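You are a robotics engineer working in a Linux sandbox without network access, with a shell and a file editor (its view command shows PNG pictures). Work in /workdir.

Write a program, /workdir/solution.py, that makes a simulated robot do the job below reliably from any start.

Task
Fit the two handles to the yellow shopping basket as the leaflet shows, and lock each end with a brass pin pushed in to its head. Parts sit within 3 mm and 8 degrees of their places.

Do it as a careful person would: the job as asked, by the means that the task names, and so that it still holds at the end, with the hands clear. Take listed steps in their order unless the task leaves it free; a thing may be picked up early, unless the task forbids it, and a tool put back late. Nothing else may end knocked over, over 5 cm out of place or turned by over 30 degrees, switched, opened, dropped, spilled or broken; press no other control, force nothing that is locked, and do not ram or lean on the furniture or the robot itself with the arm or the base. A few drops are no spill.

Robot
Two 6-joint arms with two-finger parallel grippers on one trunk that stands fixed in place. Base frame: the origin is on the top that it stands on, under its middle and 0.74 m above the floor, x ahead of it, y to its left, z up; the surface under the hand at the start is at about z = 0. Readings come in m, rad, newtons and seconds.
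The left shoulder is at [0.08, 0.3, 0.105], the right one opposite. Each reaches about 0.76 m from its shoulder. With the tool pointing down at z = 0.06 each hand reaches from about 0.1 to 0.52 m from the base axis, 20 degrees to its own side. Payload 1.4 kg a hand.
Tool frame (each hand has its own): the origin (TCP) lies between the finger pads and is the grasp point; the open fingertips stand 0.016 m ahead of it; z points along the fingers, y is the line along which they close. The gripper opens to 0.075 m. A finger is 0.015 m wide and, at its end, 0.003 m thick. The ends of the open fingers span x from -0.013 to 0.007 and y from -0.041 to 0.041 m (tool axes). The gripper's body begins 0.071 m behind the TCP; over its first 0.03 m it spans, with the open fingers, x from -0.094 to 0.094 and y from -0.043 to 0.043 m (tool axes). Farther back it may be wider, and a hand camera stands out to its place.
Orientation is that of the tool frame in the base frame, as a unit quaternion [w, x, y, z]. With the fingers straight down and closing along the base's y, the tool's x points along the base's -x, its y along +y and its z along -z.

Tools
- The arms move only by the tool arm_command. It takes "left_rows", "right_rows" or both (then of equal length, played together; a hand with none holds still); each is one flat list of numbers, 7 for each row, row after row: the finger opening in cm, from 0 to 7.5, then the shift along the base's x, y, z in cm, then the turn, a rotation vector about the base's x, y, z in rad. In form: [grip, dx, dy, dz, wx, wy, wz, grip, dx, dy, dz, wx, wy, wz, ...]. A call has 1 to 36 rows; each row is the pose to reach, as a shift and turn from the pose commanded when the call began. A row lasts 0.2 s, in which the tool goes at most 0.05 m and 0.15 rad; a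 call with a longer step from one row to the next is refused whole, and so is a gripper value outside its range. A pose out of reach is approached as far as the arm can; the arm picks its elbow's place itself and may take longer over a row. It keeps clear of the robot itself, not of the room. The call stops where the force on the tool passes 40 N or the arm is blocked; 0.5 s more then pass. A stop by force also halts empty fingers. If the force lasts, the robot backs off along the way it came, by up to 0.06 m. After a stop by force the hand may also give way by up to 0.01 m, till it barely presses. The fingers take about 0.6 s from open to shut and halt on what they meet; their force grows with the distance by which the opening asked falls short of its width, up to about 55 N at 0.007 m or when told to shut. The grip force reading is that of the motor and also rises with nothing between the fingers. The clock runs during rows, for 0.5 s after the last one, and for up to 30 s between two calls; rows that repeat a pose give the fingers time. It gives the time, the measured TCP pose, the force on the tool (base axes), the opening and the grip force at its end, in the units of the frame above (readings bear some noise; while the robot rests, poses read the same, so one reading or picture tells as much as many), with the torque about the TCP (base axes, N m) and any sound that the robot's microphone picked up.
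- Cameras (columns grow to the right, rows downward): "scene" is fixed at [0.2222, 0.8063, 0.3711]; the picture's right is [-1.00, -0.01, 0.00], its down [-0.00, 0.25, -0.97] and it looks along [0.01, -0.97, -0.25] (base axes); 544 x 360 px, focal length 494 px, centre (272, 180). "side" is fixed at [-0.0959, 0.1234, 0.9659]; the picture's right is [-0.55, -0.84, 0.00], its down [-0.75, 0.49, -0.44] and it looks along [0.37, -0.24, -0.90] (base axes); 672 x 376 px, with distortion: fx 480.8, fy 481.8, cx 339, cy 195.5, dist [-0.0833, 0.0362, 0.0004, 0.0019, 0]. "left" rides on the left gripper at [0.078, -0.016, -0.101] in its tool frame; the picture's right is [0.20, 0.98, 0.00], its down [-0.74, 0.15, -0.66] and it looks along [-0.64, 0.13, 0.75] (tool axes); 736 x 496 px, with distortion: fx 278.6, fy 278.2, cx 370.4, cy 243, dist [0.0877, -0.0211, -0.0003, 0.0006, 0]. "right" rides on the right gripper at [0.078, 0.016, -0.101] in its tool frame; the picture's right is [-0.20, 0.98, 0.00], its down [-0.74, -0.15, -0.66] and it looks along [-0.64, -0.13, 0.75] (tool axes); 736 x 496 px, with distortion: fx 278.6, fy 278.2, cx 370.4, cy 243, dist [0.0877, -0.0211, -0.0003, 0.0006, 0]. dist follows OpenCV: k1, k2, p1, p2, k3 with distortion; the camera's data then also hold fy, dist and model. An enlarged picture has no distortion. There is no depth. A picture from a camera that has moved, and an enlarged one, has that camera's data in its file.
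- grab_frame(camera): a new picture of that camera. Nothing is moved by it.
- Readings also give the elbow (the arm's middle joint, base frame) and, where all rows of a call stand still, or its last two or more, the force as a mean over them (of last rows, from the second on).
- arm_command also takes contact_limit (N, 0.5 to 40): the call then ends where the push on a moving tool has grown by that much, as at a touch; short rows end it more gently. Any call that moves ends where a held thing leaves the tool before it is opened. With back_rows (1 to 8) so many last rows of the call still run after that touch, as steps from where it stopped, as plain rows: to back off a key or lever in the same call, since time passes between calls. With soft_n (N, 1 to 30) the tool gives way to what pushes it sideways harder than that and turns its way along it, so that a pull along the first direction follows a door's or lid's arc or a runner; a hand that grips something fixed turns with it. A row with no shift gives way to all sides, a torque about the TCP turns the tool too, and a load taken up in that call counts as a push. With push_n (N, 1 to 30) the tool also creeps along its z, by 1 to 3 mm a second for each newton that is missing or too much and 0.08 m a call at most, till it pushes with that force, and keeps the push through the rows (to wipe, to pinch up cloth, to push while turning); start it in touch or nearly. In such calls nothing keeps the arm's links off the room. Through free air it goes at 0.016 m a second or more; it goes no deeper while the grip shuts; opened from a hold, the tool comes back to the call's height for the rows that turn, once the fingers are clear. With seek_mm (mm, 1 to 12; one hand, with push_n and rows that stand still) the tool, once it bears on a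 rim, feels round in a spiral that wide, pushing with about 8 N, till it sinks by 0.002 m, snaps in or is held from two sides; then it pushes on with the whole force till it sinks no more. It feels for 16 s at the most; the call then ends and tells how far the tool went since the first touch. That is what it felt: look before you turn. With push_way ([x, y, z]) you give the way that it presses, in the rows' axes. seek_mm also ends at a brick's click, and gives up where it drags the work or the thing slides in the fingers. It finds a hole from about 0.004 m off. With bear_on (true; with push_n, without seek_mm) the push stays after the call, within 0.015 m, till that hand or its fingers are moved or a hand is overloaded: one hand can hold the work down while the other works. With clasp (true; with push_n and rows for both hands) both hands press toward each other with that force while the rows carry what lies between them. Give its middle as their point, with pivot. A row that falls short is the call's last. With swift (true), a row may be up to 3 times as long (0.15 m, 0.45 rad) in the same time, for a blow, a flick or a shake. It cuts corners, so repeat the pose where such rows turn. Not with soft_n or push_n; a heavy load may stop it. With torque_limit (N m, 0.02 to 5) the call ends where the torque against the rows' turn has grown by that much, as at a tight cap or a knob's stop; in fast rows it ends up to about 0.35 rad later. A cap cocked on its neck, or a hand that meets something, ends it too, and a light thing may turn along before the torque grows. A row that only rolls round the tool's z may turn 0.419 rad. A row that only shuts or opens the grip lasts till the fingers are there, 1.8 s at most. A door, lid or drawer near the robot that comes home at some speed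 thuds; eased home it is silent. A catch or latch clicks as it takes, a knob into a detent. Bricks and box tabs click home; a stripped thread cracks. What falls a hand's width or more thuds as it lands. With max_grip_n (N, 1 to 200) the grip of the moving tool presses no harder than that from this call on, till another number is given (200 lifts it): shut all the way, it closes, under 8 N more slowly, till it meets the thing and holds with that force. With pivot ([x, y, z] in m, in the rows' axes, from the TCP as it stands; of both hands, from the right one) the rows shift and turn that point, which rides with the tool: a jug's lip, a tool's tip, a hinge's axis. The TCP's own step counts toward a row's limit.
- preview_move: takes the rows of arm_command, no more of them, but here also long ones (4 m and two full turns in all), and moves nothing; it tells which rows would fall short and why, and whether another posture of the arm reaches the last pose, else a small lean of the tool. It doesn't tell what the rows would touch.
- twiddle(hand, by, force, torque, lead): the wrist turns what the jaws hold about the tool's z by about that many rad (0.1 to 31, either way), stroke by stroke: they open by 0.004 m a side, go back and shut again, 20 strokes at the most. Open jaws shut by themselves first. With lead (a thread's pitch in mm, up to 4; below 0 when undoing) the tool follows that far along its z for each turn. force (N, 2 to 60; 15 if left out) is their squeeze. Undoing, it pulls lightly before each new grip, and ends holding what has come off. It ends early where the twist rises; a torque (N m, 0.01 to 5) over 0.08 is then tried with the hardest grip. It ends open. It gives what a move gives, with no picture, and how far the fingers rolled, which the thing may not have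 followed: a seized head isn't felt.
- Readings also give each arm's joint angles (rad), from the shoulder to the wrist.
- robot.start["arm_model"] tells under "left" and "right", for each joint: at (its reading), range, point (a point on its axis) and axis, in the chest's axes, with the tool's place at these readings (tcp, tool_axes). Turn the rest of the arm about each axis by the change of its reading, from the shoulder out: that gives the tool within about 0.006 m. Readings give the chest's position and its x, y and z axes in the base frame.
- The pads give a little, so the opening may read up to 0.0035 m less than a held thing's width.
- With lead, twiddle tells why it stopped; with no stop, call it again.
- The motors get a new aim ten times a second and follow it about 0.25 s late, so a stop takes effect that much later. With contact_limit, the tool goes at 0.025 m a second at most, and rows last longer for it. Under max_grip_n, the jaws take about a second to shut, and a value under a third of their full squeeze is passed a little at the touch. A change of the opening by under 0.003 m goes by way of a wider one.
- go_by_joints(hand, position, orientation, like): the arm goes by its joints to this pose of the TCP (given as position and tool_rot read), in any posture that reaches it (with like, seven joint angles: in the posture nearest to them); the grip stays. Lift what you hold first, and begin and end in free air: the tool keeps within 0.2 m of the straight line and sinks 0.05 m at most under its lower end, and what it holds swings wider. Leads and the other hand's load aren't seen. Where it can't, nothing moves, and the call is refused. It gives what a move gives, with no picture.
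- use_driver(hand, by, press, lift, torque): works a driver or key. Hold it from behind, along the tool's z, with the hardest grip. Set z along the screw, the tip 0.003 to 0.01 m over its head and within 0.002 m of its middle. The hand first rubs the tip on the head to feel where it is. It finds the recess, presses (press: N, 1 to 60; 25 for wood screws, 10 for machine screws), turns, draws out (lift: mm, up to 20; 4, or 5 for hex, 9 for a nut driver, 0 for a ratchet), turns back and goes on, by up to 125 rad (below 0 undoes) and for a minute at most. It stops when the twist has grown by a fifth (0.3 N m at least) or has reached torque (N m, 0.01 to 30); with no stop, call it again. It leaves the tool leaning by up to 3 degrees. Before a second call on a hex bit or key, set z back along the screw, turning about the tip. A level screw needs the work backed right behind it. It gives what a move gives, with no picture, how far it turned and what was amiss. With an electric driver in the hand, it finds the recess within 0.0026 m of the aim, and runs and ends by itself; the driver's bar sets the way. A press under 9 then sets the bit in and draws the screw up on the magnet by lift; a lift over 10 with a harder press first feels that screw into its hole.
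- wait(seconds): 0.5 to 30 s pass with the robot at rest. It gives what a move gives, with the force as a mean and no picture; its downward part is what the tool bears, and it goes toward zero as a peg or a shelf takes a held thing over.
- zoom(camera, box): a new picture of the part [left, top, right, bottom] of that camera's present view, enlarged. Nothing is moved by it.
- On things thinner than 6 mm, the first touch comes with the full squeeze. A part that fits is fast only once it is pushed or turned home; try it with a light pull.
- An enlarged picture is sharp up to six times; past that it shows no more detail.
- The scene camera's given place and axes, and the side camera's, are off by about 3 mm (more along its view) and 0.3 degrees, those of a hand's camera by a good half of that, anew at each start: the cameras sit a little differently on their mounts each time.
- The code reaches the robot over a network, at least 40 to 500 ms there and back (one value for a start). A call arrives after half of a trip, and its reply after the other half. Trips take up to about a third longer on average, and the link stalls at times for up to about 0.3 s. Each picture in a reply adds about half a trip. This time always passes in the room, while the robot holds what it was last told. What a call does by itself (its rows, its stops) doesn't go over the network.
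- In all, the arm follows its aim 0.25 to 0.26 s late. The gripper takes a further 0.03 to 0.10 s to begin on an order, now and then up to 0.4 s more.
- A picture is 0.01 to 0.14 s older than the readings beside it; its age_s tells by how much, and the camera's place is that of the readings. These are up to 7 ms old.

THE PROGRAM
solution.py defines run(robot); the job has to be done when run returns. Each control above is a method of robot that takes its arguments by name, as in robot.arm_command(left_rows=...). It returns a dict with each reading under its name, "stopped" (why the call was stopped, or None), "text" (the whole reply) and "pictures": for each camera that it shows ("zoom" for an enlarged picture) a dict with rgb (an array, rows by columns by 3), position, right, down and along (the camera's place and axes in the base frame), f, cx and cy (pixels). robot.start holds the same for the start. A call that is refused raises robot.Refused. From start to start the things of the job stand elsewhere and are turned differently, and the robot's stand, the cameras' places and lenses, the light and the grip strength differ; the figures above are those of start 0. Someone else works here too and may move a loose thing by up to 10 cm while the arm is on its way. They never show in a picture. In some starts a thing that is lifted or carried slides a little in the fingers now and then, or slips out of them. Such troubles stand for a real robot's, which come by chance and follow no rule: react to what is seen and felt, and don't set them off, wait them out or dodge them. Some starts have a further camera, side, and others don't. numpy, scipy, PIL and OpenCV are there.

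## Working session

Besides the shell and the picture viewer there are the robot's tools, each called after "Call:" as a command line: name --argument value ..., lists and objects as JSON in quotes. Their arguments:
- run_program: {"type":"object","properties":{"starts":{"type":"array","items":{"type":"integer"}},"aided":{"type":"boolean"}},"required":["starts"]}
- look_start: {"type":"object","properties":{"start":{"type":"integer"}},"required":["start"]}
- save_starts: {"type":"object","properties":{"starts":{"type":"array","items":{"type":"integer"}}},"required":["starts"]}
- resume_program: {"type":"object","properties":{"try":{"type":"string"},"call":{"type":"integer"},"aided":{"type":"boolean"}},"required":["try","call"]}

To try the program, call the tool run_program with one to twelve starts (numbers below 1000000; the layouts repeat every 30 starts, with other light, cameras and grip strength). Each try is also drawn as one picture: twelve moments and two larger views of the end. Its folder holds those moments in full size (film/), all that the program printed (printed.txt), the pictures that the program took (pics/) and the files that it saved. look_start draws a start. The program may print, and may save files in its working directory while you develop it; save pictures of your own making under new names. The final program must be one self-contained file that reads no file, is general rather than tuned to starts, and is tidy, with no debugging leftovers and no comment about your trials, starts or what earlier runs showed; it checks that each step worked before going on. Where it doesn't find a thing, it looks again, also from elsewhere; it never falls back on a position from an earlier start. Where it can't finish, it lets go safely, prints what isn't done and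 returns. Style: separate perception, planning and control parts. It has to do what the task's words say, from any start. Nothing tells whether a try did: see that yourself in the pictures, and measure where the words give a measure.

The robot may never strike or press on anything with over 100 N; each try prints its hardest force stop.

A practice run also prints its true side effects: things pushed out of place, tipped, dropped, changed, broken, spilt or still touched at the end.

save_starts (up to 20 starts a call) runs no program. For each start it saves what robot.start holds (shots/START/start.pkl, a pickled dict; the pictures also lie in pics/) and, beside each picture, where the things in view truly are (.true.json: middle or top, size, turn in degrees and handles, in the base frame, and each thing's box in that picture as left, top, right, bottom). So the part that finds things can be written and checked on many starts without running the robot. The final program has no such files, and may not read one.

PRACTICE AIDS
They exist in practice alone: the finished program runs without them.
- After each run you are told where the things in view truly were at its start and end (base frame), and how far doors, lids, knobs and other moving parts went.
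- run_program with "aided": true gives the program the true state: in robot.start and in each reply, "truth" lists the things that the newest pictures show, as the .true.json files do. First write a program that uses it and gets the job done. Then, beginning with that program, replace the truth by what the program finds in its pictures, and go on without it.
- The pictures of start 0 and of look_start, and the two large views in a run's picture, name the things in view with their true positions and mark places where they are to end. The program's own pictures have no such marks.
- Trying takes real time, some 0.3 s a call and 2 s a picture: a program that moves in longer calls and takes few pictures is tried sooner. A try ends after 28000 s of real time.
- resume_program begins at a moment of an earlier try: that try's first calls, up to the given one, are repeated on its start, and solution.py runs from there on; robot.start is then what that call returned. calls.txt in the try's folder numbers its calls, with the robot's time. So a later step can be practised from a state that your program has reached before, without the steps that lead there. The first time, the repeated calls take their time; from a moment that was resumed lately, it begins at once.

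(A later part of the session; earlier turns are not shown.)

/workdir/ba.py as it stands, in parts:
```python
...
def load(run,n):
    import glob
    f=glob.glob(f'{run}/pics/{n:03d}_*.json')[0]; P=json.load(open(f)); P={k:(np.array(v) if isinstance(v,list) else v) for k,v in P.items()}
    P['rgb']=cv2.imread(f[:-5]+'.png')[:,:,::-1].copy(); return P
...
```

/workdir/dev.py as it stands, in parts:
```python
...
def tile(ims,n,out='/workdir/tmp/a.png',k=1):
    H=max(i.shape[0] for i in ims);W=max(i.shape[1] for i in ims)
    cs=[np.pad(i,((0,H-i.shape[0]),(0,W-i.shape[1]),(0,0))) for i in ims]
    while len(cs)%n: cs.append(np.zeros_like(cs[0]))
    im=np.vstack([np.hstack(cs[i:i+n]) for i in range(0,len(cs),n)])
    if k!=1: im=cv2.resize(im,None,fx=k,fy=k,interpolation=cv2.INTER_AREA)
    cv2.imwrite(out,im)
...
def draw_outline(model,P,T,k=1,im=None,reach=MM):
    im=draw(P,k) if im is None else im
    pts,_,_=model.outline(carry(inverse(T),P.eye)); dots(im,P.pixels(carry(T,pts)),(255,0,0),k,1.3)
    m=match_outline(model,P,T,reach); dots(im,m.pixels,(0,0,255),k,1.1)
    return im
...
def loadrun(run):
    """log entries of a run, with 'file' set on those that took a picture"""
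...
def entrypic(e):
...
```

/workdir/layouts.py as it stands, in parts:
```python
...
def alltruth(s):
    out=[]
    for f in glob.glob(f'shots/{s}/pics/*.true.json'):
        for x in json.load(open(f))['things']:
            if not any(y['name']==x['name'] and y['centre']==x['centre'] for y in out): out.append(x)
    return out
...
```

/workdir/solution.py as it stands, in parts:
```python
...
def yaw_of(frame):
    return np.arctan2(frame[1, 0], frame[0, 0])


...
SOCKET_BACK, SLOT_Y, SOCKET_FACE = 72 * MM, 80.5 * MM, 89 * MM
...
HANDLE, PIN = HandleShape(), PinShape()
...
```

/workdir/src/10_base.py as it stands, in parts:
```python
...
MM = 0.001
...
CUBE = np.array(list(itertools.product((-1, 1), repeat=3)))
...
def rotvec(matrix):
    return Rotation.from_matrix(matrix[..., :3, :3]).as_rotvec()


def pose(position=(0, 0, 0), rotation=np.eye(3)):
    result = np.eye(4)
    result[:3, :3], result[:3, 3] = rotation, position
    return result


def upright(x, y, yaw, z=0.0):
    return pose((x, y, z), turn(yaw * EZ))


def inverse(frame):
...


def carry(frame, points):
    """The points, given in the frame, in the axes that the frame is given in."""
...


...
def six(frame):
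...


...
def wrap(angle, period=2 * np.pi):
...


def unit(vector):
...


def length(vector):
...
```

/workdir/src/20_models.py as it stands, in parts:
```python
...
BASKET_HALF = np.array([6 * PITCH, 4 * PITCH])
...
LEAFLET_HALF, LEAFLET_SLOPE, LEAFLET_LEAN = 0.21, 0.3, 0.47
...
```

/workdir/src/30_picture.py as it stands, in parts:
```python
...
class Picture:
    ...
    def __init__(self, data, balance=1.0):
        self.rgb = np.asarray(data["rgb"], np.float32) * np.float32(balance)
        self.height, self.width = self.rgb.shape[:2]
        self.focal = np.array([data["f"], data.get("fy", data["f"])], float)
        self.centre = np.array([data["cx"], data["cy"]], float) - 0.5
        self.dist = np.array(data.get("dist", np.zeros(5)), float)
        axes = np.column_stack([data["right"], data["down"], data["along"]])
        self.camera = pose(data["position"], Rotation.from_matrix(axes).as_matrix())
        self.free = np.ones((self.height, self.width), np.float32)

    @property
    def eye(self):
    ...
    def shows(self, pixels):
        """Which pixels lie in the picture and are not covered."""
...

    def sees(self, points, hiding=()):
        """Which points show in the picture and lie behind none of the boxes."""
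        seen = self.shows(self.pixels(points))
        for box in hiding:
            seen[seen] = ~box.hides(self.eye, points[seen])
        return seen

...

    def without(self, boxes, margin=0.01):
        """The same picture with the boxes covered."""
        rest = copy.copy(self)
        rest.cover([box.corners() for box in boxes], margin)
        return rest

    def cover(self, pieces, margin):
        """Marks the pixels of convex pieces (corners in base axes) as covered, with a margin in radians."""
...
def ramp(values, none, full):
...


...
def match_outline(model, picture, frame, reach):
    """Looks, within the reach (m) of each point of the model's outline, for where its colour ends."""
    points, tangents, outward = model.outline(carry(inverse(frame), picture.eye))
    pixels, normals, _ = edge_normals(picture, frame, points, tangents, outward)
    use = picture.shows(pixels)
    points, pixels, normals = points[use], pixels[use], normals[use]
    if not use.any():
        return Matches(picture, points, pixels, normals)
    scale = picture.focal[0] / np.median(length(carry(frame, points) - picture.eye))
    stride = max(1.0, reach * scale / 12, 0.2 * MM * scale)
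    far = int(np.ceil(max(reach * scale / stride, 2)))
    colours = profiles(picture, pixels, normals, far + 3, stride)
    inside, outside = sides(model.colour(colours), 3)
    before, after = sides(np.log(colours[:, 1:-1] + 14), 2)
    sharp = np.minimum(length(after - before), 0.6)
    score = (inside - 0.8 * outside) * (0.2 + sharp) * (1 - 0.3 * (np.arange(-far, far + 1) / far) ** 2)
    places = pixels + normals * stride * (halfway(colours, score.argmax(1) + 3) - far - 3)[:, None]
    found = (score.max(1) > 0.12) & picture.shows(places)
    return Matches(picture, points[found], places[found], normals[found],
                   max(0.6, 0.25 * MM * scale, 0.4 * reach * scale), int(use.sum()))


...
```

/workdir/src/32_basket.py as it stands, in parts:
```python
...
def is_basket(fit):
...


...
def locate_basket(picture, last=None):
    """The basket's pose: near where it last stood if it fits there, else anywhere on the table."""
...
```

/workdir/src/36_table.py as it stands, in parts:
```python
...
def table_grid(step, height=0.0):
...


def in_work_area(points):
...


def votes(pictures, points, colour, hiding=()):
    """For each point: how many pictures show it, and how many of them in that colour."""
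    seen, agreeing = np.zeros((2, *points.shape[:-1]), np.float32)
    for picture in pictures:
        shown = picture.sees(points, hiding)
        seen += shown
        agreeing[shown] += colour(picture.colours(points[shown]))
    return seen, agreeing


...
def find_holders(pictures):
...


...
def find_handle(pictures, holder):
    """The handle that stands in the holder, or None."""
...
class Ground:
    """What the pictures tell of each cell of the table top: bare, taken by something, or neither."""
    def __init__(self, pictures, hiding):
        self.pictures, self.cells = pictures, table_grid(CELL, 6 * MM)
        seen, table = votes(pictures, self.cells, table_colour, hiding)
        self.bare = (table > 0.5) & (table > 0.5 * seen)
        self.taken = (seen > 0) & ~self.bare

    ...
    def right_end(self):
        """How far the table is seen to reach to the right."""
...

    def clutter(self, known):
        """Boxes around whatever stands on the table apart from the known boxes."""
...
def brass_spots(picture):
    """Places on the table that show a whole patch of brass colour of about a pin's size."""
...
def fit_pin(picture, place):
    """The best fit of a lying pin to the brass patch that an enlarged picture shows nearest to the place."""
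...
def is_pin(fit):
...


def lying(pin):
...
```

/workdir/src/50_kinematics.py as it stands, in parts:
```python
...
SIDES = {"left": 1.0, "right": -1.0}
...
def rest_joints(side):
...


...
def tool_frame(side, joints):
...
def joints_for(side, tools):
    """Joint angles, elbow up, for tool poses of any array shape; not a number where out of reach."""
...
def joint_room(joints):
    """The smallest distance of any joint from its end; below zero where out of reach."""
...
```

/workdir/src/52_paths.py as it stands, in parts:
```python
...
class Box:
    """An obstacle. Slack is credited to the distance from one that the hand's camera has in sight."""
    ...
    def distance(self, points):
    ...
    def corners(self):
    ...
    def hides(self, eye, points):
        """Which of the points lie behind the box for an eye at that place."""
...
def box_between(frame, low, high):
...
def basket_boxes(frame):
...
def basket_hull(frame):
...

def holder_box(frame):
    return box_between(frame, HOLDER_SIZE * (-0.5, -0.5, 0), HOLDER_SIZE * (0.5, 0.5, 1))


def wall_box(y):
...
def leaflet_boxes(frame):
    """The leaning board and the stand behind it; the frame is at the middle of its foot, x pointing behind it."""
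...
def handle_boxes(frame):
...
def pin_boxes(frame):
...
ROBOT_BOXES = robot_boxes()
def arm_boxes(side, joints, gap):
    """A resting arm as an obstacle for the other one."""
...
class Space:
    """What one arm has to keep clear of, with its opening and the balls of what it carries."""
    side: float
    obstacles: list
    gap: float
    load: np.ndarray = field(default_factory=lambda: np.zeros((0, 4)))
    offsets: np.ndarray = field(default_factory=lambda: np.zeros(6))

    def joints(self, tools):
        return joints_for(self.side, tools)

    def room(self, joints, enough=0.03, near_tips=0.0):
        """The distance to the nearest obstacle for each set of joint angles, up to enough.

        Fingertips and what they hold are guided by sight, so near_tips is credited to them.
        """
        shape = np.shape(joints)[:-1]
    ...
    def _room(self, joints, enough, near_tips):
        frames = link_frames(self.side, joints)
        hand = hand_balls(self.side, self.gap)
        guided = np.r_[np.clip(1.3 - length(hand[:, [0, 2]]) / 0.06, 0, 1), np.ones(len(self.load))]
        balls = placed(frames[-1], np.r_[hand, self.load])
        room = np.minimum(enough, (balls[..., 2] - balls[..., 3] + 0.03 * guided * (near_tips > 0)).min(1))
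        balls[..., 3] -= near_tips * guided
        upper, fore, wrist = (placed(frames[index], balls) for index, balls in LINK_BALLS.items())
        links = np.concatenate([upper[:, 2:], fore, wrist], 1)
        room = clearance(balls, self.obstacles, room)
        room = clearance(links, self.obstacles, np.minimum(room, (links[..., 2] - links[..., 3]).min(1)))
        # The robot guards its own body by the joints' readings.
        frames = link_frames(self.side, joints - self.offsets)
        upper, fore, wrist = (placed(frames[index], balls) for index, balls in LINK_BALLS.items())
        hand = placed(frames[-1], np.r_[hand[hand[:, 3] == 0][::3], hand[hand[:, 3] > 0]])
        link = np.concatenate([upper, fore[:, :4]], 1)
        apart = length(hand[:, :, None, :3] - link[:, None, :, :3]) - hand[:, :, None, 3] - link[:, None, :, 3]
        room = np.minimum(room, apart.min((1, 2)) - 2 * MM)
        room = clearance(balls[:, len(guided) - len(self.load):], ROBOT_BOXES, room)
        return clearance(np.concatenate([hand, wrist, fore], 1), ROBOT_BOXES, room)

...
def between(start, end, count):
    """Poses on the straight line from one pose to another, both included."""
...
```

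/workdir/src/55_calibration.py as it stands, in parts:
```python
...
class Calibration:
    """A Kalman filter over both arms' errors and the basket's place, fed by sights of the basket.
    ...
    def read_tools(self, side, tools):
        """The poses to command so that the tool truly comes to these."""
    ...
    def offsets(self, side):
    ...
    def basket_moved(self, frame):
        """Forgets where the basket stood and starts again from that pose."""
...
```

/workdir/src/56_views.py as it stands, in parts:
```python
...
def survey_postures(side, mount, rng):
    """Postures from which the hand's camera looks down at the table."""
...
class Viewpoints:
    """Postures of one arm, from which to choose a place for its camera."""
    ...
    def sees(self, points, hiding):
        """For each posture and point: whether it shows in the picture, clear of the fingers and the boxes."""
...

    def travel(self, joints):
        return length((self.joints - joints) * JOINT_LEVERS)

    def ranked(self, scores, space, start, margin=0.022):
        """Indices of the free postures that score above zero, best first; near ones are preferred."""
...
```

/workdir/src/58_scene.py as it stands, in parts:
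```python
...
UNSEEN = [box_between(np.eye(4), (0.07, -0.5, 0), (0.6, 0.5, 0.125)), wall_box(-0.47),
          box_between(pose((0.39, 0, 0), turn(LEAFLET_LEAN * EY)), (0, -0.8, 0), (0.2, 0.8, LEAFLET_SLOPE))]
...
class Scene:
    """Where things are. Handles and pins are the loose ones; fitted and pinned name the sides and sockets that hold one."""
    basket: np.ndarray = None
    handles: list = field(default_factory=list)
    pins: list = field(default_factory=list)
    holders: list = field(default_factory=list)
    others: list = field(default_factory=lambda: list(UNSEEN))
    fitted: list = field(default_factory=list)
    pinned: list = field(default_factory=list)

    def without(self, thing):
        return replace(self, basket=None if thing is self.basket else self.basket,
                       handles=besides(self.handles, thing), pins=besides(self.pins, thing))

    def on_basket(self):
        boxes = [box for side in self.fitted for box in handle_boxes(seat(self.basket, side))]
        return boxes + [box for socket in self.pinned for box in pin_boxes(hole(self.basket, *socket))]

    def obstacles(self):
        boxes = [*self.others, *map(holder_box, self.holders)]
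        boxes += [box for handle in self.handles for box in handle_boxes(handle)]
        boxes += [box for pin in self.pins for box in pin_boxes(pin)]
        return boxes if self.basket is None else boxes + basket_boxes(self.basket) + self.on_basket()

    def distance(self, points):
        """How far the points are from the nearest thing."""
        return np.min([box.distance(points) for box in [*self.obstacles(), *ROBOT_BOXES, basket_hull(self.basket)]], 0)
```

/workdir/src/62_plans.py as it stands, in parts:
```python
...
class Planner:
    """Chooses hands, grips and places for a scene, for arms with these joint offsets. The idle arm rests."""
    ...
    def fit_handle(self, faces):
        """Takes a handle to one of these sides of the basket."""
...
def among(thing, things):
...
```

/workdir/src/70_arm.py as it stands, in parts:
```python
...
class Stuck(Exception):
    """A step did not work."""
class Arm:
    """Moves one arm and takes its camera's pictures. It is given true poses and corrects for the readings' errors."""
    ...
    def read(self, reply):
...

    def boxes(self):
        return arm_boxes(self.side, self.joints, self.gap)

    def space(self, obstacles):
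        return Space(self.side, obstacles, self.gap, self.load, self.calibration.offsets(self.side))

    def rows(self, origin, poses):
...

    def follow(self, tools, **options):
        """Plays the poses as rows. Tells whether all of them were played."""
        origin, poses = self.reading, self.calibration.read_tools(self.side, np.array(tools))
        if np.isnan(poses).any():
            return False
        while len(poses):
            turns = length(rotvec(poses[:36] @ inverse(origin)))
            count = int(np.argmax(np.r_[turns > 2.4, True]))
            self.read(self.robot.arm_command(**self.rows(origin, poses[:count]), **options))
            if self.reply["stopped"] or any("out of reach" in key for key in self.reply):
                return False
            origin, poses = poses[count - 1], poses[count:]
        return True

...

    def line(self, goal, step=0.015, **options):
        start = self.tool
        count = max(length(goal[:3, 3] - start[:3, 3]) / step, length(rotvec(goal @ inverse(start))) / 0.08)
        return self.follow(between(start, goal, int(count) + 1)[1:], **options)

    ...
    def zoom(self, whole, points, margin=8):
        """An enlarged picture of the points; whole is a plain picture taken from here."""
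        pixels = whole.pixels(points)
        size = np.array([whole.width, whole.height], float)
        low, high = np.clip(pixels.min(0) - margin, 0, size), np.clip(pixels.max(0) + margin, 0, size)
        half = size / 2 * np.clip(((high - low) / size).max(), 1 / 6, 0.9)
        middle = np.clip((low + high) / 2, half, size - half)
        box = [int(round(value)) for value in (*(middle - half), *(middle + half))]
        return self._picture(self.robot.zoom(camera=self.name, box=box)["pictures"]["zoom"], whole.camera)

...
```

```bash
cd /workdir && mkdir -p old && cp -r src old/src_a && python3 - <<'EOF'
import re
def sub(f,a,b,n=1):
    s=open(f).read(); assert s.count(a)>=1,(f,a); open(f,'w').write(s.replace(a,b) if n==0 else s.replace(a,b,n))
# depth-aware hiding in pictures
f='src/30_picture.py'
sub(f,"""        self.free = np.ones((self.height, self.width), np.float32)
""","""        self.free = np.ones((self.height, self.width), np.float32)
        self.hiding = []
""")
sub(f,'''    def sees(self, points, hiding=()):
        """Which points show in the picture and lie behind none of the boxes."""
        seen = self.shows(self.pixels(points))
        for box in hiding:
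''','''    def sees(self, points):
        """Which points show in the picture and lie behind none of its boxes."""
        seen = self.shows(self.pixels(points))
        for box in self.hiding:
''')
sub(f,'''    def without(self, boxes, margin=0.01):''','''    def among(self, boxes):
        """The same picture, in which the boxes hide what lies behind them."""
        rest = copy.copy(self)
        rest.hiding = boxes
        return rest

    def without(self, boxes, margin=0.01):''')
sub(f,"""    use = picture.shows(pixels)
    points, pixels, normals = points[use]""","""    use = picture.sees(carry(frame, points))
    points, pixels, normals = points[use]""")
f='src/36_table.py'
sub(f,"def votes(pictures, points, colour, hiding=()):","def votes(pictures, points, colour):")
sub(f,"picture.sees(points, hiding)","picture.sees(points)")
sub(f,"votes(pictures, self.cells, table_colour, hiding)","votes([picture.among(hiding) for picture in pictures], self.cells, table_colour)")
f='src/52_paths.py'
sub(f,'''    """What one arm has to keep clear of, with its opening and the balls of what it carries."""''','''    """What one arm has to keep clear of, with its opening, the balls of what it carries and where that may not go."""''')
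sub(f,"""    offsets: np.ndarray = field(default_factory=lambda: np.zeros(6))
""","""    offsets: np.ndarray = field(default_factory=lambda: np.zeros(6))
    barred: list = field(default_factory=list)
""")
sub(f,"len(self.load):], ROBOT_BOXES, room)","len(self.load):], ROBOT_BOXES + self.barred, room)")
sub(f,'''def holder_box(frame):''','''def basket_mouth(frame):
    """The space from which a thing would fall into the basket."""
    return box_between(frame, (*-BASKET_HALF + 0.015, 0), (*BASKET_HALF - 0.015, 1))


def holder_box(frame):''')
f='src/58_scene.py'
sub(f,"others: list = field(default_factory=lambda: list(UNSEEN))","others: list = field(default_factory=lambda: copy.deepcopy(UNSEEN))")
sub(f,"""    pinned: list = field(default_factory=list)
""","""    pinned: list = field(default_factory=list)
    pictures: list = field(default_factory=list)

    def drift(self, motion):
        \"\"\"Follows a change in what is known of the arms, which shifts all that they have seen.\"\"\"
        for frame in (*self.handles, *self.pins, *self.holders, *(box.frame for box in self.others),
                      *(picture.camera for picture in self.pictures)):
            frame[:] = motion @ frame
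""")
sub(f,'''    def obstacles(self):
        boxes = [*self.others, *map(holder_box, self.holders)]
        boxes += [box for handle in self.handles for box in handle_boxes(handle)]
        boxes += [box for pin in self.pins for box in pin_boxes(pin)]
        return boxes if self.basket is None else boxes + basket_boxes(self.basket) + self.on_basket()
''','''    def basket_parts(self):
        return [] if self.basket is None else basket_boxes(self.basket) + self.on_basket()

    def obstacles(self):
        boxes = [*self.others, *map(holder_box, self.holders), *self.basket_parts()]
        boxes += [box for handle in self.handles for box in handle_boxes(handle)]
        return boxes + [box for pin in self.pins for box in pin_boxes(pin)]
''')
f='src/56_views.py'
sub(f,'''    def travel(self, joints):''','''    def apart_from(self, boxes, points):
        """For each posture, the share of the points that have none of the boxes before or behind them."""
        eyes = self.eyes[:, None]
        far = eyes + unit(points - eyes)
        return 1 - np.any([box.hides(eyes, far) for box in boxes] + [np.zeros(far.shape[:2])], 0).mean(1)

    def travel(self, joints):''')
EOF
cat > src/75_lookout.py <<'EOF'


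# =============================================================================
# Control: both arms, and looking about
# =============================================================================

class Station:
    """Both arms and what is known of the table."""

    def __init__(self, robot):
        self.rng = np.random.default_rng(0)
        self.calibration = Calibration()
        self.arms = {side: Arm(robot, name, self.calibration) for name, side in SIDES.items()}
        self.scene = Scene()
        self.daring = 0.0

    def planner(self):
        return Planner(self.scene, {side: self.calibration.offsets(side) for side in self.arms}, self.rng, self.daring)

    def other(self, arm):
        return self.arms[-arm.side]

    def space(self, arm):
        return arm.space(self.scene.obstacles() + self.other(arm).boxes())

    # ---- free moves

    def path(self, arm, joints):
        """A free way to the posture, or None. What the hand carries passes over the basket only if it has to."""
        space = self.space(arm)
        choices = [(space, 0.018), (space, 0.009)]
        if len(arm.load) and self.scene.basket is not None:
            choices.insert(0, (replace(space, barred=[basket_mouth(self.scene.basket)]), 0.018))
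        paths = (space.path(arm.joints, joints, margin, self.rng) for space, margin in choices)
        return next(filter(None, paths), None)

    def move(self, arm, joints):
        path = self.path(arm, joints) if joint_room(joints) > -0.1 else None
        if path is None:
            raise Stuck(f"no free way for the {arm.name} arm")
        arm.travel(path)

    def move_to(self, arm, tool):
        self.move(arm, joints_for(arm.side, tool))

    def rest(self, arm):
        if np.abs(arm.joints - rest_joints(arm.side)).max() > 0.1:
            self.move(arm, rest_joints(arm.side))

    def bring_out(self, side):
        """The arm on that side, with the other one out of its way."""
        self.rest(self.arms[-side])
        return self.arms[side]

    def go_to_view(self, arm, views, scores):
        """Brings the camera to the best place that it can get to, and gives that place's index or None."""
        for index in views.ranked(scores, self.space(arm), arm.joints)[:4]:
            path = self.path(arm, views.joints[index])
            if path is not None:
                arm.travel(path, strict=False)
                return index
        return None

    # ---- looking

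    def picture(self, arm):
        picture = arm.picture()
        picture.cover([box.corners() for box in self.other(arm).body() + arm.body()[:2]], 0.02)
        return picture

    def look(self, arm, touched=False):
        """A picture, and the basket as seen in it or None. It learns from the basket, which may have been touched."""
        picture = self.picture(arm)
        fit = locate_basket(picture, self.scene.basket)
        if not is_basket(fit):
            return picture, None
        seen = inverse(picture.camera) @ fit.frame
        sight = arm.side, arm.angles, arm.given_mount, seen, fit.information
        if self.scene.basket is not None and not touched and self.calibration.sight(*sight):
            self.scene.drift(self.calibration.basket @ inverse(self.scene.basket))
        else:
            self.calibration.basket_moved(fit.frame)
            self.calibration.sight(*sight)
        self.scene.basket, picture.camera = self.calibration.basket, arm.camera
        trace('look', arm.name, '%.2f' % fit.likeness, fit.edges, 'chi %.1f' % self.calibration.surprise, self.scene.basket)
        return picture, picture.camera @ seen

    def look_at_basket(self, arm, touched=False):
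        for _ in range(2):
            picture, basket = self.look(arm, touched)
            if basket is not None:
                return picture, basket
        raise Stuck("the basket is not in sight")

    def sight_pin(self, arm, picture, place):
        """The pin that lies at about that place, or None."""
        zoom = arm.zoom(picture, place + 0.028 * CUBE).among(self.scene.basket_parts())
        fit = fit_pin(zoom, place)
        trace('pin', '%.2f' % fit.likeness, fit.edges, fit.frame)
        return fit.frame if is_pin(fit) else None

    # ---- the survey

    def survey_views(self, arm):
        return Viewpoints(arm.side, arm.mount, arm.lens, survey_postures(arm.side, arm.mount, self.rng))

    def get_bearings(self):
        """Finds the basket and looks at it with each hand at several rolls, which tells the arms' errors."""
        for arm in self.arms.values():
            arm.travel([arm.joints, arm.joints - (0, 0.25, 0, 0, 0, 0), rest_joints(arm.side)], strict=False)
        middle = np.array(list(itertools.product(np.linspace(0.1, 0.45, 6), np.linspace(-0.22, 0.22, 7), (0.05,))))
        for arm in self.arms.values():
            views, sights = self.survey_views(arm), 0
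            untried = np.ones(len(views.joints))
            for roll in (-1.5, 0, 1.5, -0.8, 0.8, -1.5, 0):
                points = middle if self.scene.basket is None else basket_hull(self.scene.basket).corners()
                share = views.sees(points, self.other(arm).boxes()).mean(1)
                near = np.minimum(1, 0.36 / length(views.eyes - points.mean(0)))
                rolled = np.exp(-(views.joints[:, 5] - roll * arm.side) ** 2)
                index = self.go_to_view(arm, views, untried * share ** 3 * near * rolled)
                if index is not None:
                    untried[views.travel(views.joints[index]) < 0.08] = 0
                    sights += self.look(arm)[1] is not None
                if sights == 3:
                    break
            self.rest(arm)
        if self.scene.basket is None:
            raise Stuck("the basket was not found")

    def survey(self):
        """Looks over the whole table and finds all that stands or lies on it."""
        self.scene = Scene(self.scene.basket, fitted=self.scene.fitted, pinned=self.scene.pinned)
        cells = table_grid(0.025).reshape(-1, 3)
        cells = cells[in_work_area(cells) & np.all([box.distance(cells) > 0.005 for box in ROBOT_BOXES], 0)]
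        wanted, tried = np.ones(len(cells)), []
        for arm in self.arms.values():
            views = self.survey_views(arm)
            sight = views.eyes[:, None] - cells
            worth = views.sees(cells, [basket_hull(self.scene.basket), *self.other(arm).body()[2:5]])
            worth = worth * ramp(sight[..., 2] / length(sight), 0.45, 0.8) * ramp(cells[:, 1] * arm.side, -0.15, 0)
            for _ in range(7):
                scores = worth @ wanted
                enough = scores.max() < (14 if len(self.scene.pins) + len(self.scene.pinned) >= 4 else 3)
                index = None if enough else self.go_to_view(arm, views, scores)
                if index is None:
                    break
                picture = self.look(arm)[0].without([basket_hull(self.scene.basket), *self.scene.basket_parts()])
                wanted *= 1 - 0.75 * worth[index] * picture.sees(cells)
                worth[views.travel(views.joints[index]) < 0.05] = 0
                self.scene.pictures.append(picture)
                self.add_pins(arm, picture, tried)
            self.rest(arm)
        take_stock(self.scene)

    def add_pins(self, arm, picture, tried):
        """Looks closer at each new brass spot, but twice at most at one that is no pin."""
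        for place in brass_spots(picture):
            known = any(length(place - pin[:3, 3]) < 0.02 for pin in self.scene.pins)
            if not known and sum(length(place - other) < 0.02 for other in tried) < 2:
                tried.append(place)
                pin = self.sight_pin(arm, picture, place)
                if pin is not None and all(length(pin[:3, 3] - other[:3, 3]) > 0.012 for other in self.scene.pins):
                    self.scene.pins.append(lying(pin))
EOF
cat >> src/58_scene.py <<'EOF'


def take_stock(scene):
    """Fills in the holders, the handles and everything else from the scene's pictures."""
    scene.holders = find_holders(scene.pictures)
    handles = [find_handle(scene.pictures, holder) for holder in scene.holders]
    scene.handles = [handle for handle in handles if handle is not None]
    standing = [*map(holder_box, scene.holders), *(box for handle in scene.handles for box in handle_boxes(handle))]
    ground = Ground(scene.pictures, standing)
    leaflet, wall = ground.leaflet(), wall_box(ground.right_end())
    known = [basket_hull(scene.basket), *standing, *ROBOT_BOXES, wall, *(box for pin in scene.pins for box in pin_boxes(pin)),
             box_between(leaflet, (0, -LEAFLET_HALF - 0.02, 0), (0.3, LEAFLET_HALF + 0.02, 0.02))]
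    scene.others = [wall, *leaflet_boxes(leaflet), *ground.clutter(known)]
    scene.pictures = []
EOF
python3 - <<'EOF'
def sub(f,a,b,n=1):
    s=open(f).read(); assert s.count(a)>=1,(f,a); open(f,'w').write(s.replace(a,b) if n==0 else s.replace(a,b,n))
f='/workdir/src/70_arm.py'
sub(f,'''    def boxes(self):
        return arm_boxes(self.side, self.joints, self.gap)

    def space(self, obstacles):
        return Space(self.side, obstacles, self.gap, self.load, self.calibration.offsets(self.side))
''','''    def body(self):
        return arm_boxes(self.side, self.joints, self.gap)

    def boxes(self):
        """The arm and its load as obstacles."""
        return self.body() + [Box(self.tool @ pose(ball[:3]), np.full(3, ball[3])) for ball in self.load[::2]]

    def space(self, obstacles):
        return Space(self.side, obstacles, max(self.gap, self.opening), self.load, self.calibration.offsets(self.side))
''')
s=open(f).read()
a=s.index('    def follow('); b=s.index('    def line(')
s=s[:a]+'''    def follow(self, tools, strict=True, **options):
        """Plays the poses as rows. Unless strict, the arm may fall short of them."""
        origin, poses = self.reading, self.calibration.read_tools(self.side, np.array(tools))
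        if np.isnan(poses).any():
            raise Stuck(f"a pose is beyond the {self.name} arm's reach")
        for _ in range(len(poses)):
            turns = length(rotvec(poses[:36] @ inverse(origin)))
            count = int(np.argmax(np.r_[turns > 2.4, True]))
            self.read(self.robot.arm_command(**self.rows(origin, poses[:count]), **options))
            origin, poses = poses[count - 1], poses[count:]
            short = any("out of reach" in key for key in self.reply) and length(origin[:3, 3] - self.reading[:3, 3]) > 6 * MM
            if (self.reply["stopped"] and not options) or (short and strict):
                raise Stuck(f"the {self.name} arm was stopped: {self.reply['stopped'] or 'out of reach'}")
            if short or self.reply["stopped"] or not len(poses):
                break

    def travel(self, corners, strict=True):
        """Goes along a way through joint space, slower at both of its ends and with a load."""
        fine = np.concatenate([np.linspace(a, b, 200) for a, b in zip(corners, corners[1:])])
        tools = tool_frame(self.side, fine)
        effort = np.maximum.reduce([length(np.diff(tools[:, :3, 3], axis=0)) / 0.04,
                                    length(rotvec(tools[1:] @ inverse(tools[:-1]))) / 0.13,
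                                    np.abs(np.diff(fine, axis=0)).max(1) / 0.16]) * (1.5 if len(self.load) else 1)
        done = np.r_[0, np.cumsum(effort)]
        marks = np.linspace(0, done[-1], int(done[-1]) + 2)
        marks = np.sort(np.r_[marks[1:], marks[1] / 3, marks[-1] - marks[1] / 3])
        self.follow(tools[np.minimum(np.searchsorted(done, marks), len(tools) - 1)], strict)

'''+s[b:]
s=s.replace("        return self.follow(between(start, goal, int(count) + 1)[1:], **options)","        self.follow(between(start, goal, int(count) + 1)[1:], **options)")
s=s.replace('''["pictures"]["zoom"], whole.camera)''','''["pictures"]["zoom"], whole.camera).among(whole.hiding)''')
open(f,'w').write(s)
EOF
cat > devrun.py <<'EOF'

import pickle
np.set_printoptions(precision=4,suppress=True,linewidth=160)
class Tap:
    """development wrapper: records every call"""
    def __init__(s,robot): s.r=robot; s.start=robot.start; s.Refused=robot.Refused; s.log=[]; s.last={k:v for k,v in robot.start.items() if k not in('pictures','text','arm_model')}; s.truth=robot.start.get('truth'); s.n=0; s.note=''; s.extra=None
    def __getattr__(s,name):
        if name.startswith('__'): raise AttributeError(name)
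        def call(**kw):
            s.n+=1
            r=getattr(s.r,name)(**kw)
            if 'left_position' in r: s.last={k:v for k,v in r.items() if k not in('pictures','text','truth')}
            if r.get('truth'): s.truth=r['truth']
            odd={k:r[k] for k in r if not k.startswith(('left_','right_','chest','left joints','right joints','head pan')) and k not in('time','stopped','text','pictures','truth')}
            if name not in('grab_frame','zoom','preview_move') and (r.get('stopped') or odd): trace('   [call',name,r.get('stopped'),odd,']')
            s.log.append(dict(n=s.n,name=name,kw=kw,read=s.last,truth=r.get('truth'),text=r['text'],note=s.note,extra=s.extra() if s.extra else None))
            return r
        return call
    def save(s): pickle.dump(s.log,open('dump.pkl','wb'))
def things(t,name): return [x for x in t or [] if x['name']==name]
def tframe(x,z=0): return upright(x['centre'][0],x['centre'][1],wrap(np.radians(x['yaw']+90),np.pi),z)
def pinframe(x): return upright(*x['centre'][:2],np.radians(x['yaw']+90),.0055)@pose((-.008,0,0))
def mmdeg(T): return (six(T)*[1e3,1e3,1e3,57.3,57.3,57.3]).round(1)
TAP=[]
def trace(*a):
    f=lambda x:(mmdeg(x) if x.shape==(4,4) else x.round(4)) if isinstance(x,np.ndarray) else (round(float(x),4) if isinstance(x,(float,np.floating)) else x)
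    with open('trace.txt','a') as o: print(('%d %.0fs'%(TAP[0].n,TAP[0].last['time'])) if TAP else '',*map(f,a),file=o)
def truths(name):
    """true places of the things of that name in the true basket's frame, mm"""
    t=TAP[0].truth; b=things(t,'shopping basket')
    if not b: return None
    F=inverse(tframe(b[0]))
    return [(tuple((carry(F,x['centre'])*1e3).round().astype(int).tolist()),x.get('tilt')) for x in things(t,name) if x['centre'][2]>.05]
def plain(scene):
    return dict(basket=scene.basket,handles=scene.handles,pins=scene.pins,holders=scene.holders,others=[(b.frame,b.half) for b in scene.others],fitted=scene.fitted,pinned=scene.pinned)
KEPT=[]
def keep(S): 
    KEPT.append(copy.deepcopy(dict(n=TAP[0].n,scene=plain(S.scene),state=S.calibration.state,cov=S.calibration.covariance))); pickle.dump(KEPT,open('scenes.pkl','wb'))
import threading,os,time as _time,sys,traceback
LIMIT=600
def run(robot):
    robot=Tap(robot); TAP[:]=[robot]; t0=_time.time(); me=threading.get_ident()
    def bark():
        print('WATCHDOG'); print(''.join(traceback.format_stack(sys._current_frames()[me])[-5:])); sys.stdout.flush()
        try: robot.save()
        finally: os._exit(3)
    dog=threading.Timer(LIMIT,bark); dog.daemon=True; dog.start()
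    try: go(robot)
    finally: dog.cancel(); robot.save(); print('real %.0f s'%(_time.time()-t0),'cpu %.0f'%_time.process_time(),'calls',robot.n,'sim',robot.last['time'])
EOF
cat > exp.py <<'EOF'
LIMIT=900
def go(robot):
    S=Station(robot); robot.extra=lambda:{a.name:(a.tool,a.mount) for a in S.arms.values()}|{'basket':S.scene.basket}
    S.get_bearings(); robot.note='sweep'
    S.survey(); keep(S)
    print(len(S.scene.handles),len(S.scene.holders),len(S.scene.pins),len(S.scene.others))
EOF
./build.sh && echo ok
```

```text
ok
```

```bash
cd /workdir && python3 - <<'EOF'
from layouts import *
for x in alltruth(4): print({k:v for k,v in x.items() if k not in('box',)})
import collections
print(collections.Counter(x['name'] for s in range(30) for x in alltruth(s)))
EOF
sed -n 1,200p runs/011_start4/solution.py | grep -n "def go" ; awk '/^def go/,0' runs/011_start4/solution.py | head -80; cat runs/011_start4/printed.txt | cut -c1-220 | head -40
```

```text
{'name': 'shopping basket', 'centre': [0.29, 0.06, 0.055], 'size': [0.179, 0.214, 0.11], 'yaw': -90.0, 'tilt': 0, 'foot_top_z': [0.0, 0.11]}
{'name': 'basket handle', 'centre': [0.232, 0.252, 0.065], 'size': [0.007, 0.114, 0.119], 'yaw': -105.0, 'tilt': 0, 'foot_top_z': [0.005, 0.124]}
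{'name': 'brass pin', 'centre': [0.179, 0.183, 0.006], 'size': [0.011, 0.011, 0.031], 'yaw': 66.0, 'tilt': 90, 'foot_top_z': [0.0, 0.011]}
{'name': 'brass pin', 'centre': [0.356, 0.186, 0.006], 'size': [0.011, 0.011, 0.031], 'yaw': -8.0, 'tilt': 90, 'foot_top_z': [0.0, 0.011]}
{'name': 'basket handle', 'centre': [0.191, -0.13, 0.065], 'size': [0.007, 0.114, 0.119], 'yaw': -96.0, 'tilt': 0, 'foot_top_z': [0.005, 0.124]}
{'name': 'brass pin', 'centre': [0.1, 0.061, 0.006], 'size': [0.011, 0.011, 0.031], 'yaw': 173.0, 'tilt': 90, 'foot_top_z': [0.0, 0.011]}
{'name': 'brass pin', 'centre': [0.328, -0.09, 0.006], 'size': [0.011, 0.011, 0.031], 'yaw': 86.0, 'tilt': 90, 'foot_top_z': [0.0, 0.011]}
{'name': 'wing nut', 'centre': [0.325, 0.395, 0.01], 'size': [0.038, 0.015, 0.02], 'yaw': -20.0, 'tilt': 0, 'foot_top_z': [0.0, 0.02]}
{'name': 'strap guide', 'centre': [0.265, 0.37, 0.017], 'size': [0.014, 0.022, 0.033], 'yaw': -90.0, 'tilt': 0, 'foot_top_z': [0.0, 0.033]}
{'name': 'handle holder', 'centre': [0.238, 0.276, 0.012], 'size': [0.09, 0.144, 0.024], 'yaw': -105.0, 'tilt': 0, 'foot_top_z': [0.0, 0.024]}
{'name': 'brass spacer', 'centre': [0.265, 0.425, 0.011], 'size': [0.017, 0.016, 0.022], 'yaw': -90.0, 'tilt': 0, 'foot_top_z': [0.0, 0.022]}
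{'name': 'wing nut', 'centre': [0.325, 0.47, 0.01], 'size': [0.038, 0.015, 0.02], 'yaw': -70.0, 'tilt': 0, 'foot_top_z': [0.0, 0.02]}
{'name': 'roller', 'centre': [0.2, 0.385, 0.011], 'size': [0.036, 0.034, 0.021], 'yaw': -90.0, 'tilt': 0, 'foot_top_z': [0.0, 0.021]}
{'name': 'brass spacer', 'centre': [0.265, 0.475, 0.011], 'size': [0.017, 0.016, 0.022], 'yaw': -90.0, 'tilt': 0, 'foot_top_z': [0.0, 0.022]}
{'name': 'leaflet', 'centre': [0.517, 0.057, 0.133], 'size': [0.42, 0.193, 0.265], 'yaw': -91.0, 'tilt': 0, 'foot_top_z': [0.0, 0.265]}
{'name': 'roller', 'centre': [0.2, 0.455, 0.011], 'size': [0.036, 0.034, 0.021], 'yaw': -90.0, 'tilt': 0, 'foot_top_z': [0.0, 0.021]}
Counter({'brass pin': 114, 'basket handle': 60, 'wing nut': 59, 'handle holder': 53, 'brass spacer': 51, 'roller': 48, 'shopping basket': 30, 'strap guide': 30, 'leaflet': 18, 'cover plate': 11, 'plate rest': 5, 'straightener base': 1})
def goq(arm,space,q,margin=0.015):
    path=space.path(arm.joints,q,margin,RNG)
    if path is None: print('no path'); return False
    return arm.follow(arm.along_joints(path))
def ori(yaw,tilt=0,side=0): return turn([0,0,np.radians(yaw)])@turn([0,-np.radians(tilt),0])@turn([np.radians(side),0,0])@FINGERS_DOWN
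def mmdeg(T): return (six(T)*[1e3,1e3,1e3,57.3,57.3,57.3]).round(1)
class Lab:
    def __init__(s,robot,saved=None):
        s.robot=robot; s.t=robot.truth; s.cal=Calibration()
        if saved:
            d=pickle.load(open(saved,'rb')); robot.start=dict(robot.start,pictures=d['pics']); s.t=d['t']
        s.arms={h:Arm(robot,h,s.cal) for h in SIDES}; s.skip=[]; s.more=[]; s.load={h:np.zeros((0,4)) for h in SIDES}; s.v={}
        s.pics={h:robot.start['pictures'][h] for h in SIDES}
        s.cal.basket_moved(tframe(things(s.t,'shopping basket')[0])); s.first=True
        if saved:
            s.cal.state,s.cal.covariance=d['cal']; s.first=False; s.skip=d['skip']; s.more=[Box(*b) for b in d['more']]; s.load=d['load']; s.v=d['v']
            for h,a in s.arms.items(): a.given_mount,a.opening=d[h]
        robot.extra=lambda:{h:(a.tool,a.mount) for h,a in s.arms.items()}|{'basket':s.cal.basket}
    def save(s,name):
        print('checkpoint',name,'call',s.robot.n)
        pickle.dump(dict(pics=s.pics,t=s.t,cal=(s.cal.state,s.cal.covariance),skip=s.skip,more=[(b.frame,b.half) for b in s.more],load=s.load,v=s.v,**{h:(a.given_mount,a.opening) for h,a in s.arms.items()}),open(name+'.pkl','wb'))
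    def space(s,h):
        o=s.arms['right' if h=='left' else 'left']
        return Space(SIDES[h],truth_boxes(s.t,s.skip)+s.more+arm_boxes(o.side,o.joints,o.gap),s.arms[h].gap,s.load[h])
    def go(s,h,T,margin=0.015):
        q=joints_for(SIDES[h],T); print('go',h,q.round(2),'room',s.space(h).room(q))
        assert goq(s.arms[h],s.space(h),q,margin)
    def park(s,h): s.go(h,pose((0.33,0.33*SIDES[h],0.27),ori(0,35)))
    def look(s,h,eye,target,roll=None):
        a=s.arms[h]; cams=camera_poses(np.array(eye),np.array(target))@pose((0,0,0),turn(-0.25*EX))
        q=joints_for(a.side,cams@inverse(a.mount)); ok=np.flatnonzero((joint_room(q)>0.12)&(s.space(h).room(q)>0.02))
        if not len(ok): print('no view',h,eye); return False
        q=q[ok[np.abs(q[ok,5]-(a.joints[5] if roll is None else roll)).argmin()]]
        return goq(a,s.space(h),q)
    def see(s,h,learn=True):
        a=s.arms[h]; P=a.picture(); g=s.cal.basket
        f=fit_basket(P,g)
        if not is_basket(f):
            f=search_basket(P,np.concatenate([poses_about(P,g@upright(0,0,fl)) for fl in ((0,np.pi) if s.first else (0,))]),tries=6)
        if s.first and is_basket(f):
            s.cal.basket_moved(f.frame); s.first=False
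        seen=inverse(P.camera)@f.frame
        ok=is_basket(f) and learn and s.cal.sight(a.side,a.angles,a.given_mount,seen,f.information)
        print('see',h,'like %.2f'%f.likeness,f.edges,ok,'chi %.1f'%getattr(s.cal,'surprise',0),mmdeg(a.camera@seen))
        if is_basket(f): P.camera=s.cal.basket@inverse(seen)
        return P,f
    def calibrate(s,h):
        b=s.cal.basket[:3,3]; k=SIDES[h]
        for d,roll in (((-.04,.10*k,.40),-1.5*k),((-.06,.17*k,.36),0),((0.0,.12*k,.38),1.5*k),((-.08,0,.36),1.2*k)):
            if s.look(h,b+d,b+(0,0,.05),roll): s.see(h)
def run(robot):
    robot=Tap(robot)
    try: go(robot)
    finally: robot.save()
def go(robot):
    L=Lab(robot,'/workdir/runs/010_start4/hover.pkl'); a=L.arms['left']; r=L.arms['right']
    a.balance=r.balance=white_balance(L.pics['right']['rgb'])
    def flat(B): return B@upright(0,0,np.pi) if abs(wrap(yaw_of(B)))>2 else B
    inhand=L.v['inhand']@pose((-.005,0,0)); S=np.array([.005,.005,.005,.05,.05,.05])
    def measure():
        P,f=L.see('right'); g=a.tool@inhand
        Z=r.zoom(P,carry(g,[(-.06,0,-.02),(.06,0,-.02),(-.06,0,.08),(.06,0,.08),(0,0,.12)]))
        f=fit_outline(HANDLE,[P,Z],g,S,np.array([6,4,2.5,1.5,1])*MM); B=flat(L.cal.basket)
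        print('   handle %.2f'%f.likeness,mmdeg(inverse(B)@f.frame),[(x['centre'],x['yaw'],x['tilt']) for x in robot.truth if 'basket' in x['name'] and x['centre'][1]>0],a.force)
        return f.frame,B
    for k in range(3):
        H,B=measure(); inhand=inverse(a.tool)@H
        T=B@pose((0,SLOT_Y,SOCKET_TOP+.005))@inverse(inhand)
        if k<2: a.line(T); a.settle(T,point=inhand[:3,3])
    L.v['inhand']=inhand; L.save('aligned')
    for k in range(7):
        a.line(shifted(a.tool,(0,0,-.007)),step=.002); print(k,a.force,mmdeg(inverse(B)@a.tool@inhand),a.reply['left_ft_torque'])
        if k in(1,3,6): measure()
    a.grip(.03); measure(); a.line(a.tool@pose((0,0,-.04))); measure()
    L.save('in')
see right like 0.96 295 True chi 8.2 [290.1  60.8  -0.1   0.   -0.    0.1]
   handle 0.90 [ -5.2  79.5 120.    0.6   0.4   0.6] [([0.29, 0.06, 0.055], -90.0, 0), ([0.285, 0.139, 0.182], -90.0, 1)] [ 0.1  0.1 -1.3]
see right like 0.97 292 True chi 2.7 [289.9  60.8  -0.1  -0.   -0.    0.2]
   handle 0.92 [ -0.9  79.5 109.   -0.4   0.4  -0.3] [([0.29, 0.06, 0.055], -90.0, 0), ([0.29, 0.139, 0.17], -90.0, 1)] [-1.2  0.8 -0.6]
see right like 0.97 294 True chi 2.2 [289.8  60.8  -0.2  -0.   -0.    0.1]
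   handle 0.92 [ -0.4  79.5 109.3  -0.5  -0.2   0.1] [([0.29, 0.06, 0.055], -90.0, 0), ([0.29, 0.14, 0.171], -90.0, 0)] [ 0.1 -0.6  1.7]
checkpoint aligned call 14
0 [ 0.8 -1.1  0.6] [ -0.6  81.1 102.8  -0.3  -0.2  -0. ] [0.05, 0.01, -0.02]
1 [ 1.3 -0.5  0.6] [-0.6 81.2 95.5 -0.4 -0.3 -0. ] [0.03, -0.01, -0.01]
see right like 0.97 293 True chi 1.8 [289.6  61.   -0.2  -0.    0.    0.2]
   handle 0.85 [-0.4 81.  95.2 -0.7 -0.2 -0.5] [([0.29, 0.06, 0.055], -90.0, 0), ([0.289, 0.141, 0.157], -90.0, 0)] [ 1.3 -0.5  0.6]
2 [ 1.4 -1.1  1.7] [-1.2 80.9 88.7 -0.3 -0.3 -0. ] [0.01, 0.06, -0.05]
3 [-0.3 -0.3  0.5] [-1.1 81.3 81.  -0.3 -0.2  0. ] [0.06, 0.04, -0.02]
see right like 0.97 291 True chi 4.7 [289.5  61.2  -0.2  -0.    0.    0.2]
   handle 0.72 [-0.2 80.6 80.7 -0.7 -0.2 -0.4] [([0.29, 0.06, 0.055], -90.0, 0), ([0.29, 0.141, 0.142], -90.0, 0)] [-0.3 -0.3  0.5]
4 [ 2.3 -0.5  2.2] [-1.7 80.5 74.8 -0.4 -0.2 -0. ] [0.07, 0.05, -0.05]
5 [-0.8 -0.9  3.4] [-0.6 81.8 71.6 -0.6 -0.5  0.2] [0.04, 0.13, 0.02]
6 [-0.2 -0.5  5.9] [ 1.6 80.5 71.4 -1.1 -1.4 -0. ] [0.09, 0.11, -0.04]
see right like 0.97 291 True chi 6.6 [289.5  61.1  -0.3  -0.1   0.    0.2]
   handle 0.62 [ 0.4 78.7 70.9 -2.3 -0.3 -0.3] [([0.29, 0.061, 0.055], -90.0, 0), ([0.29, 0.141, 0.133], -90.0, 0)] [-0.2 -0.5  5.9]
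see right like 0.97 291 True chi 4.0 [289.6  61.1  -0.3  -0.    0.    0.2]
   handle 0.56 [ 0.2 79.1 70.9 -1.8 -0.1 -0.4] [([0.29, 0.06, 0.055], -90.0, 0), ([0.29, 0.141, 0.133], -90.0, 0)] [-0.4 -0.2  0.5]
see right like 0.97 288 True chi 4.2 [289.6  61.1  -0.3  -0.    0.    0.2]
   handle 0.00 [-21.5  82.3  94.5  -0.   -0.2   0. ] [([0.29, 0.06, 0.055], -90.0, 0), ([0.29, 0.141, 0.133], -90.0, 0)] [-0.3  0.5 -1.4]
checkpoint in call 33
```

```bash
cd /workdir && grep -n "ARCH_Z =\|HANDLE_HEIGHT =\|SEATED_Z\|HOLE_Z, " runs/011_start4/solution.py | head -4; cat > t.py <<'EOF'
from dev import *
L=loadrun(11); E=[e for e in L if 'file' in e]
B=upright(.29,.061,0); ims=[]
for e,z in zip(E[::2],E[1::2]):
    P,Z=entrypic(e),entrypic(z); f=locate_basket(P,B); b=f.frame; b=b@upright(0,0,np.pi) if abs(yaw_of(b))>2 else b
    t=[x for x in e['truth'] if x['name']=='basket handle' and x['centre'][1]>0][0]
    g=b@pose((t['centre'][0]-.29+.004,SLOT_Y,t['centre'][2]-.0595+.003))
    hid=basket_boxes(b); ps=[P.among(hid),Z.among(hid)]
    h=fit_handle(ps,g); print('%.2f'%h.likeness,h.edges,mmdeg(inverse(b)@h.frame),t['centre'][2]-.0595)
    ims.append(draw_outline(HANDLE,ps[1],h.frame))
tile(ims[2::2][:4],2,k=.8)
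EOF
python3 t.py
```

```text
88:SOCKET_FOOT, HOLE_Z, SOCKET_TOP = 66 * MM, 86.5 * MM, 104.5 * MM
90:LEG_WIDTH, HANDLE_THICKNESS, ARCH_Z, HANDLE_HEIGHT = 14 * MM, 7 * MM, 62 * MM, 119 * MM
91:SEATED_Z, STORED_Z = 71.5 * MM, 5 * MM
0.85 206 [ -5.33  80.24 121.72   0.56   0.4    0.46] 0.1225
0.92 218 [ -0.88  79.91 110.84  -0.65   0.4   -0.48] 0.11050000000000001
0.92 219 [ -0.35  79.84 111.13  -0.86  -0.13  -0.08] 0.11150000000000002
0.92 205 [-0.36 81.29 97.02 -1.01 -0.17 -0.66] 0.0975
0.90 174 [-0.07 80.63 82.47 -1.11 -0.15 -0.43] 0.08249999999999999
0.89 152 [ 0.3  79.1  72.71 -2.44 -0.16 -0.56] 0.07350000000000001
0.80 136 [ 0.28 78.95 72.7  -2.29 -0.14 -0.56] 0.07350000000000001
0.93 152 [ 0.38 78.55 72.67 -2.5  -0.25 -0.5 ] 0.07350000000000001
```

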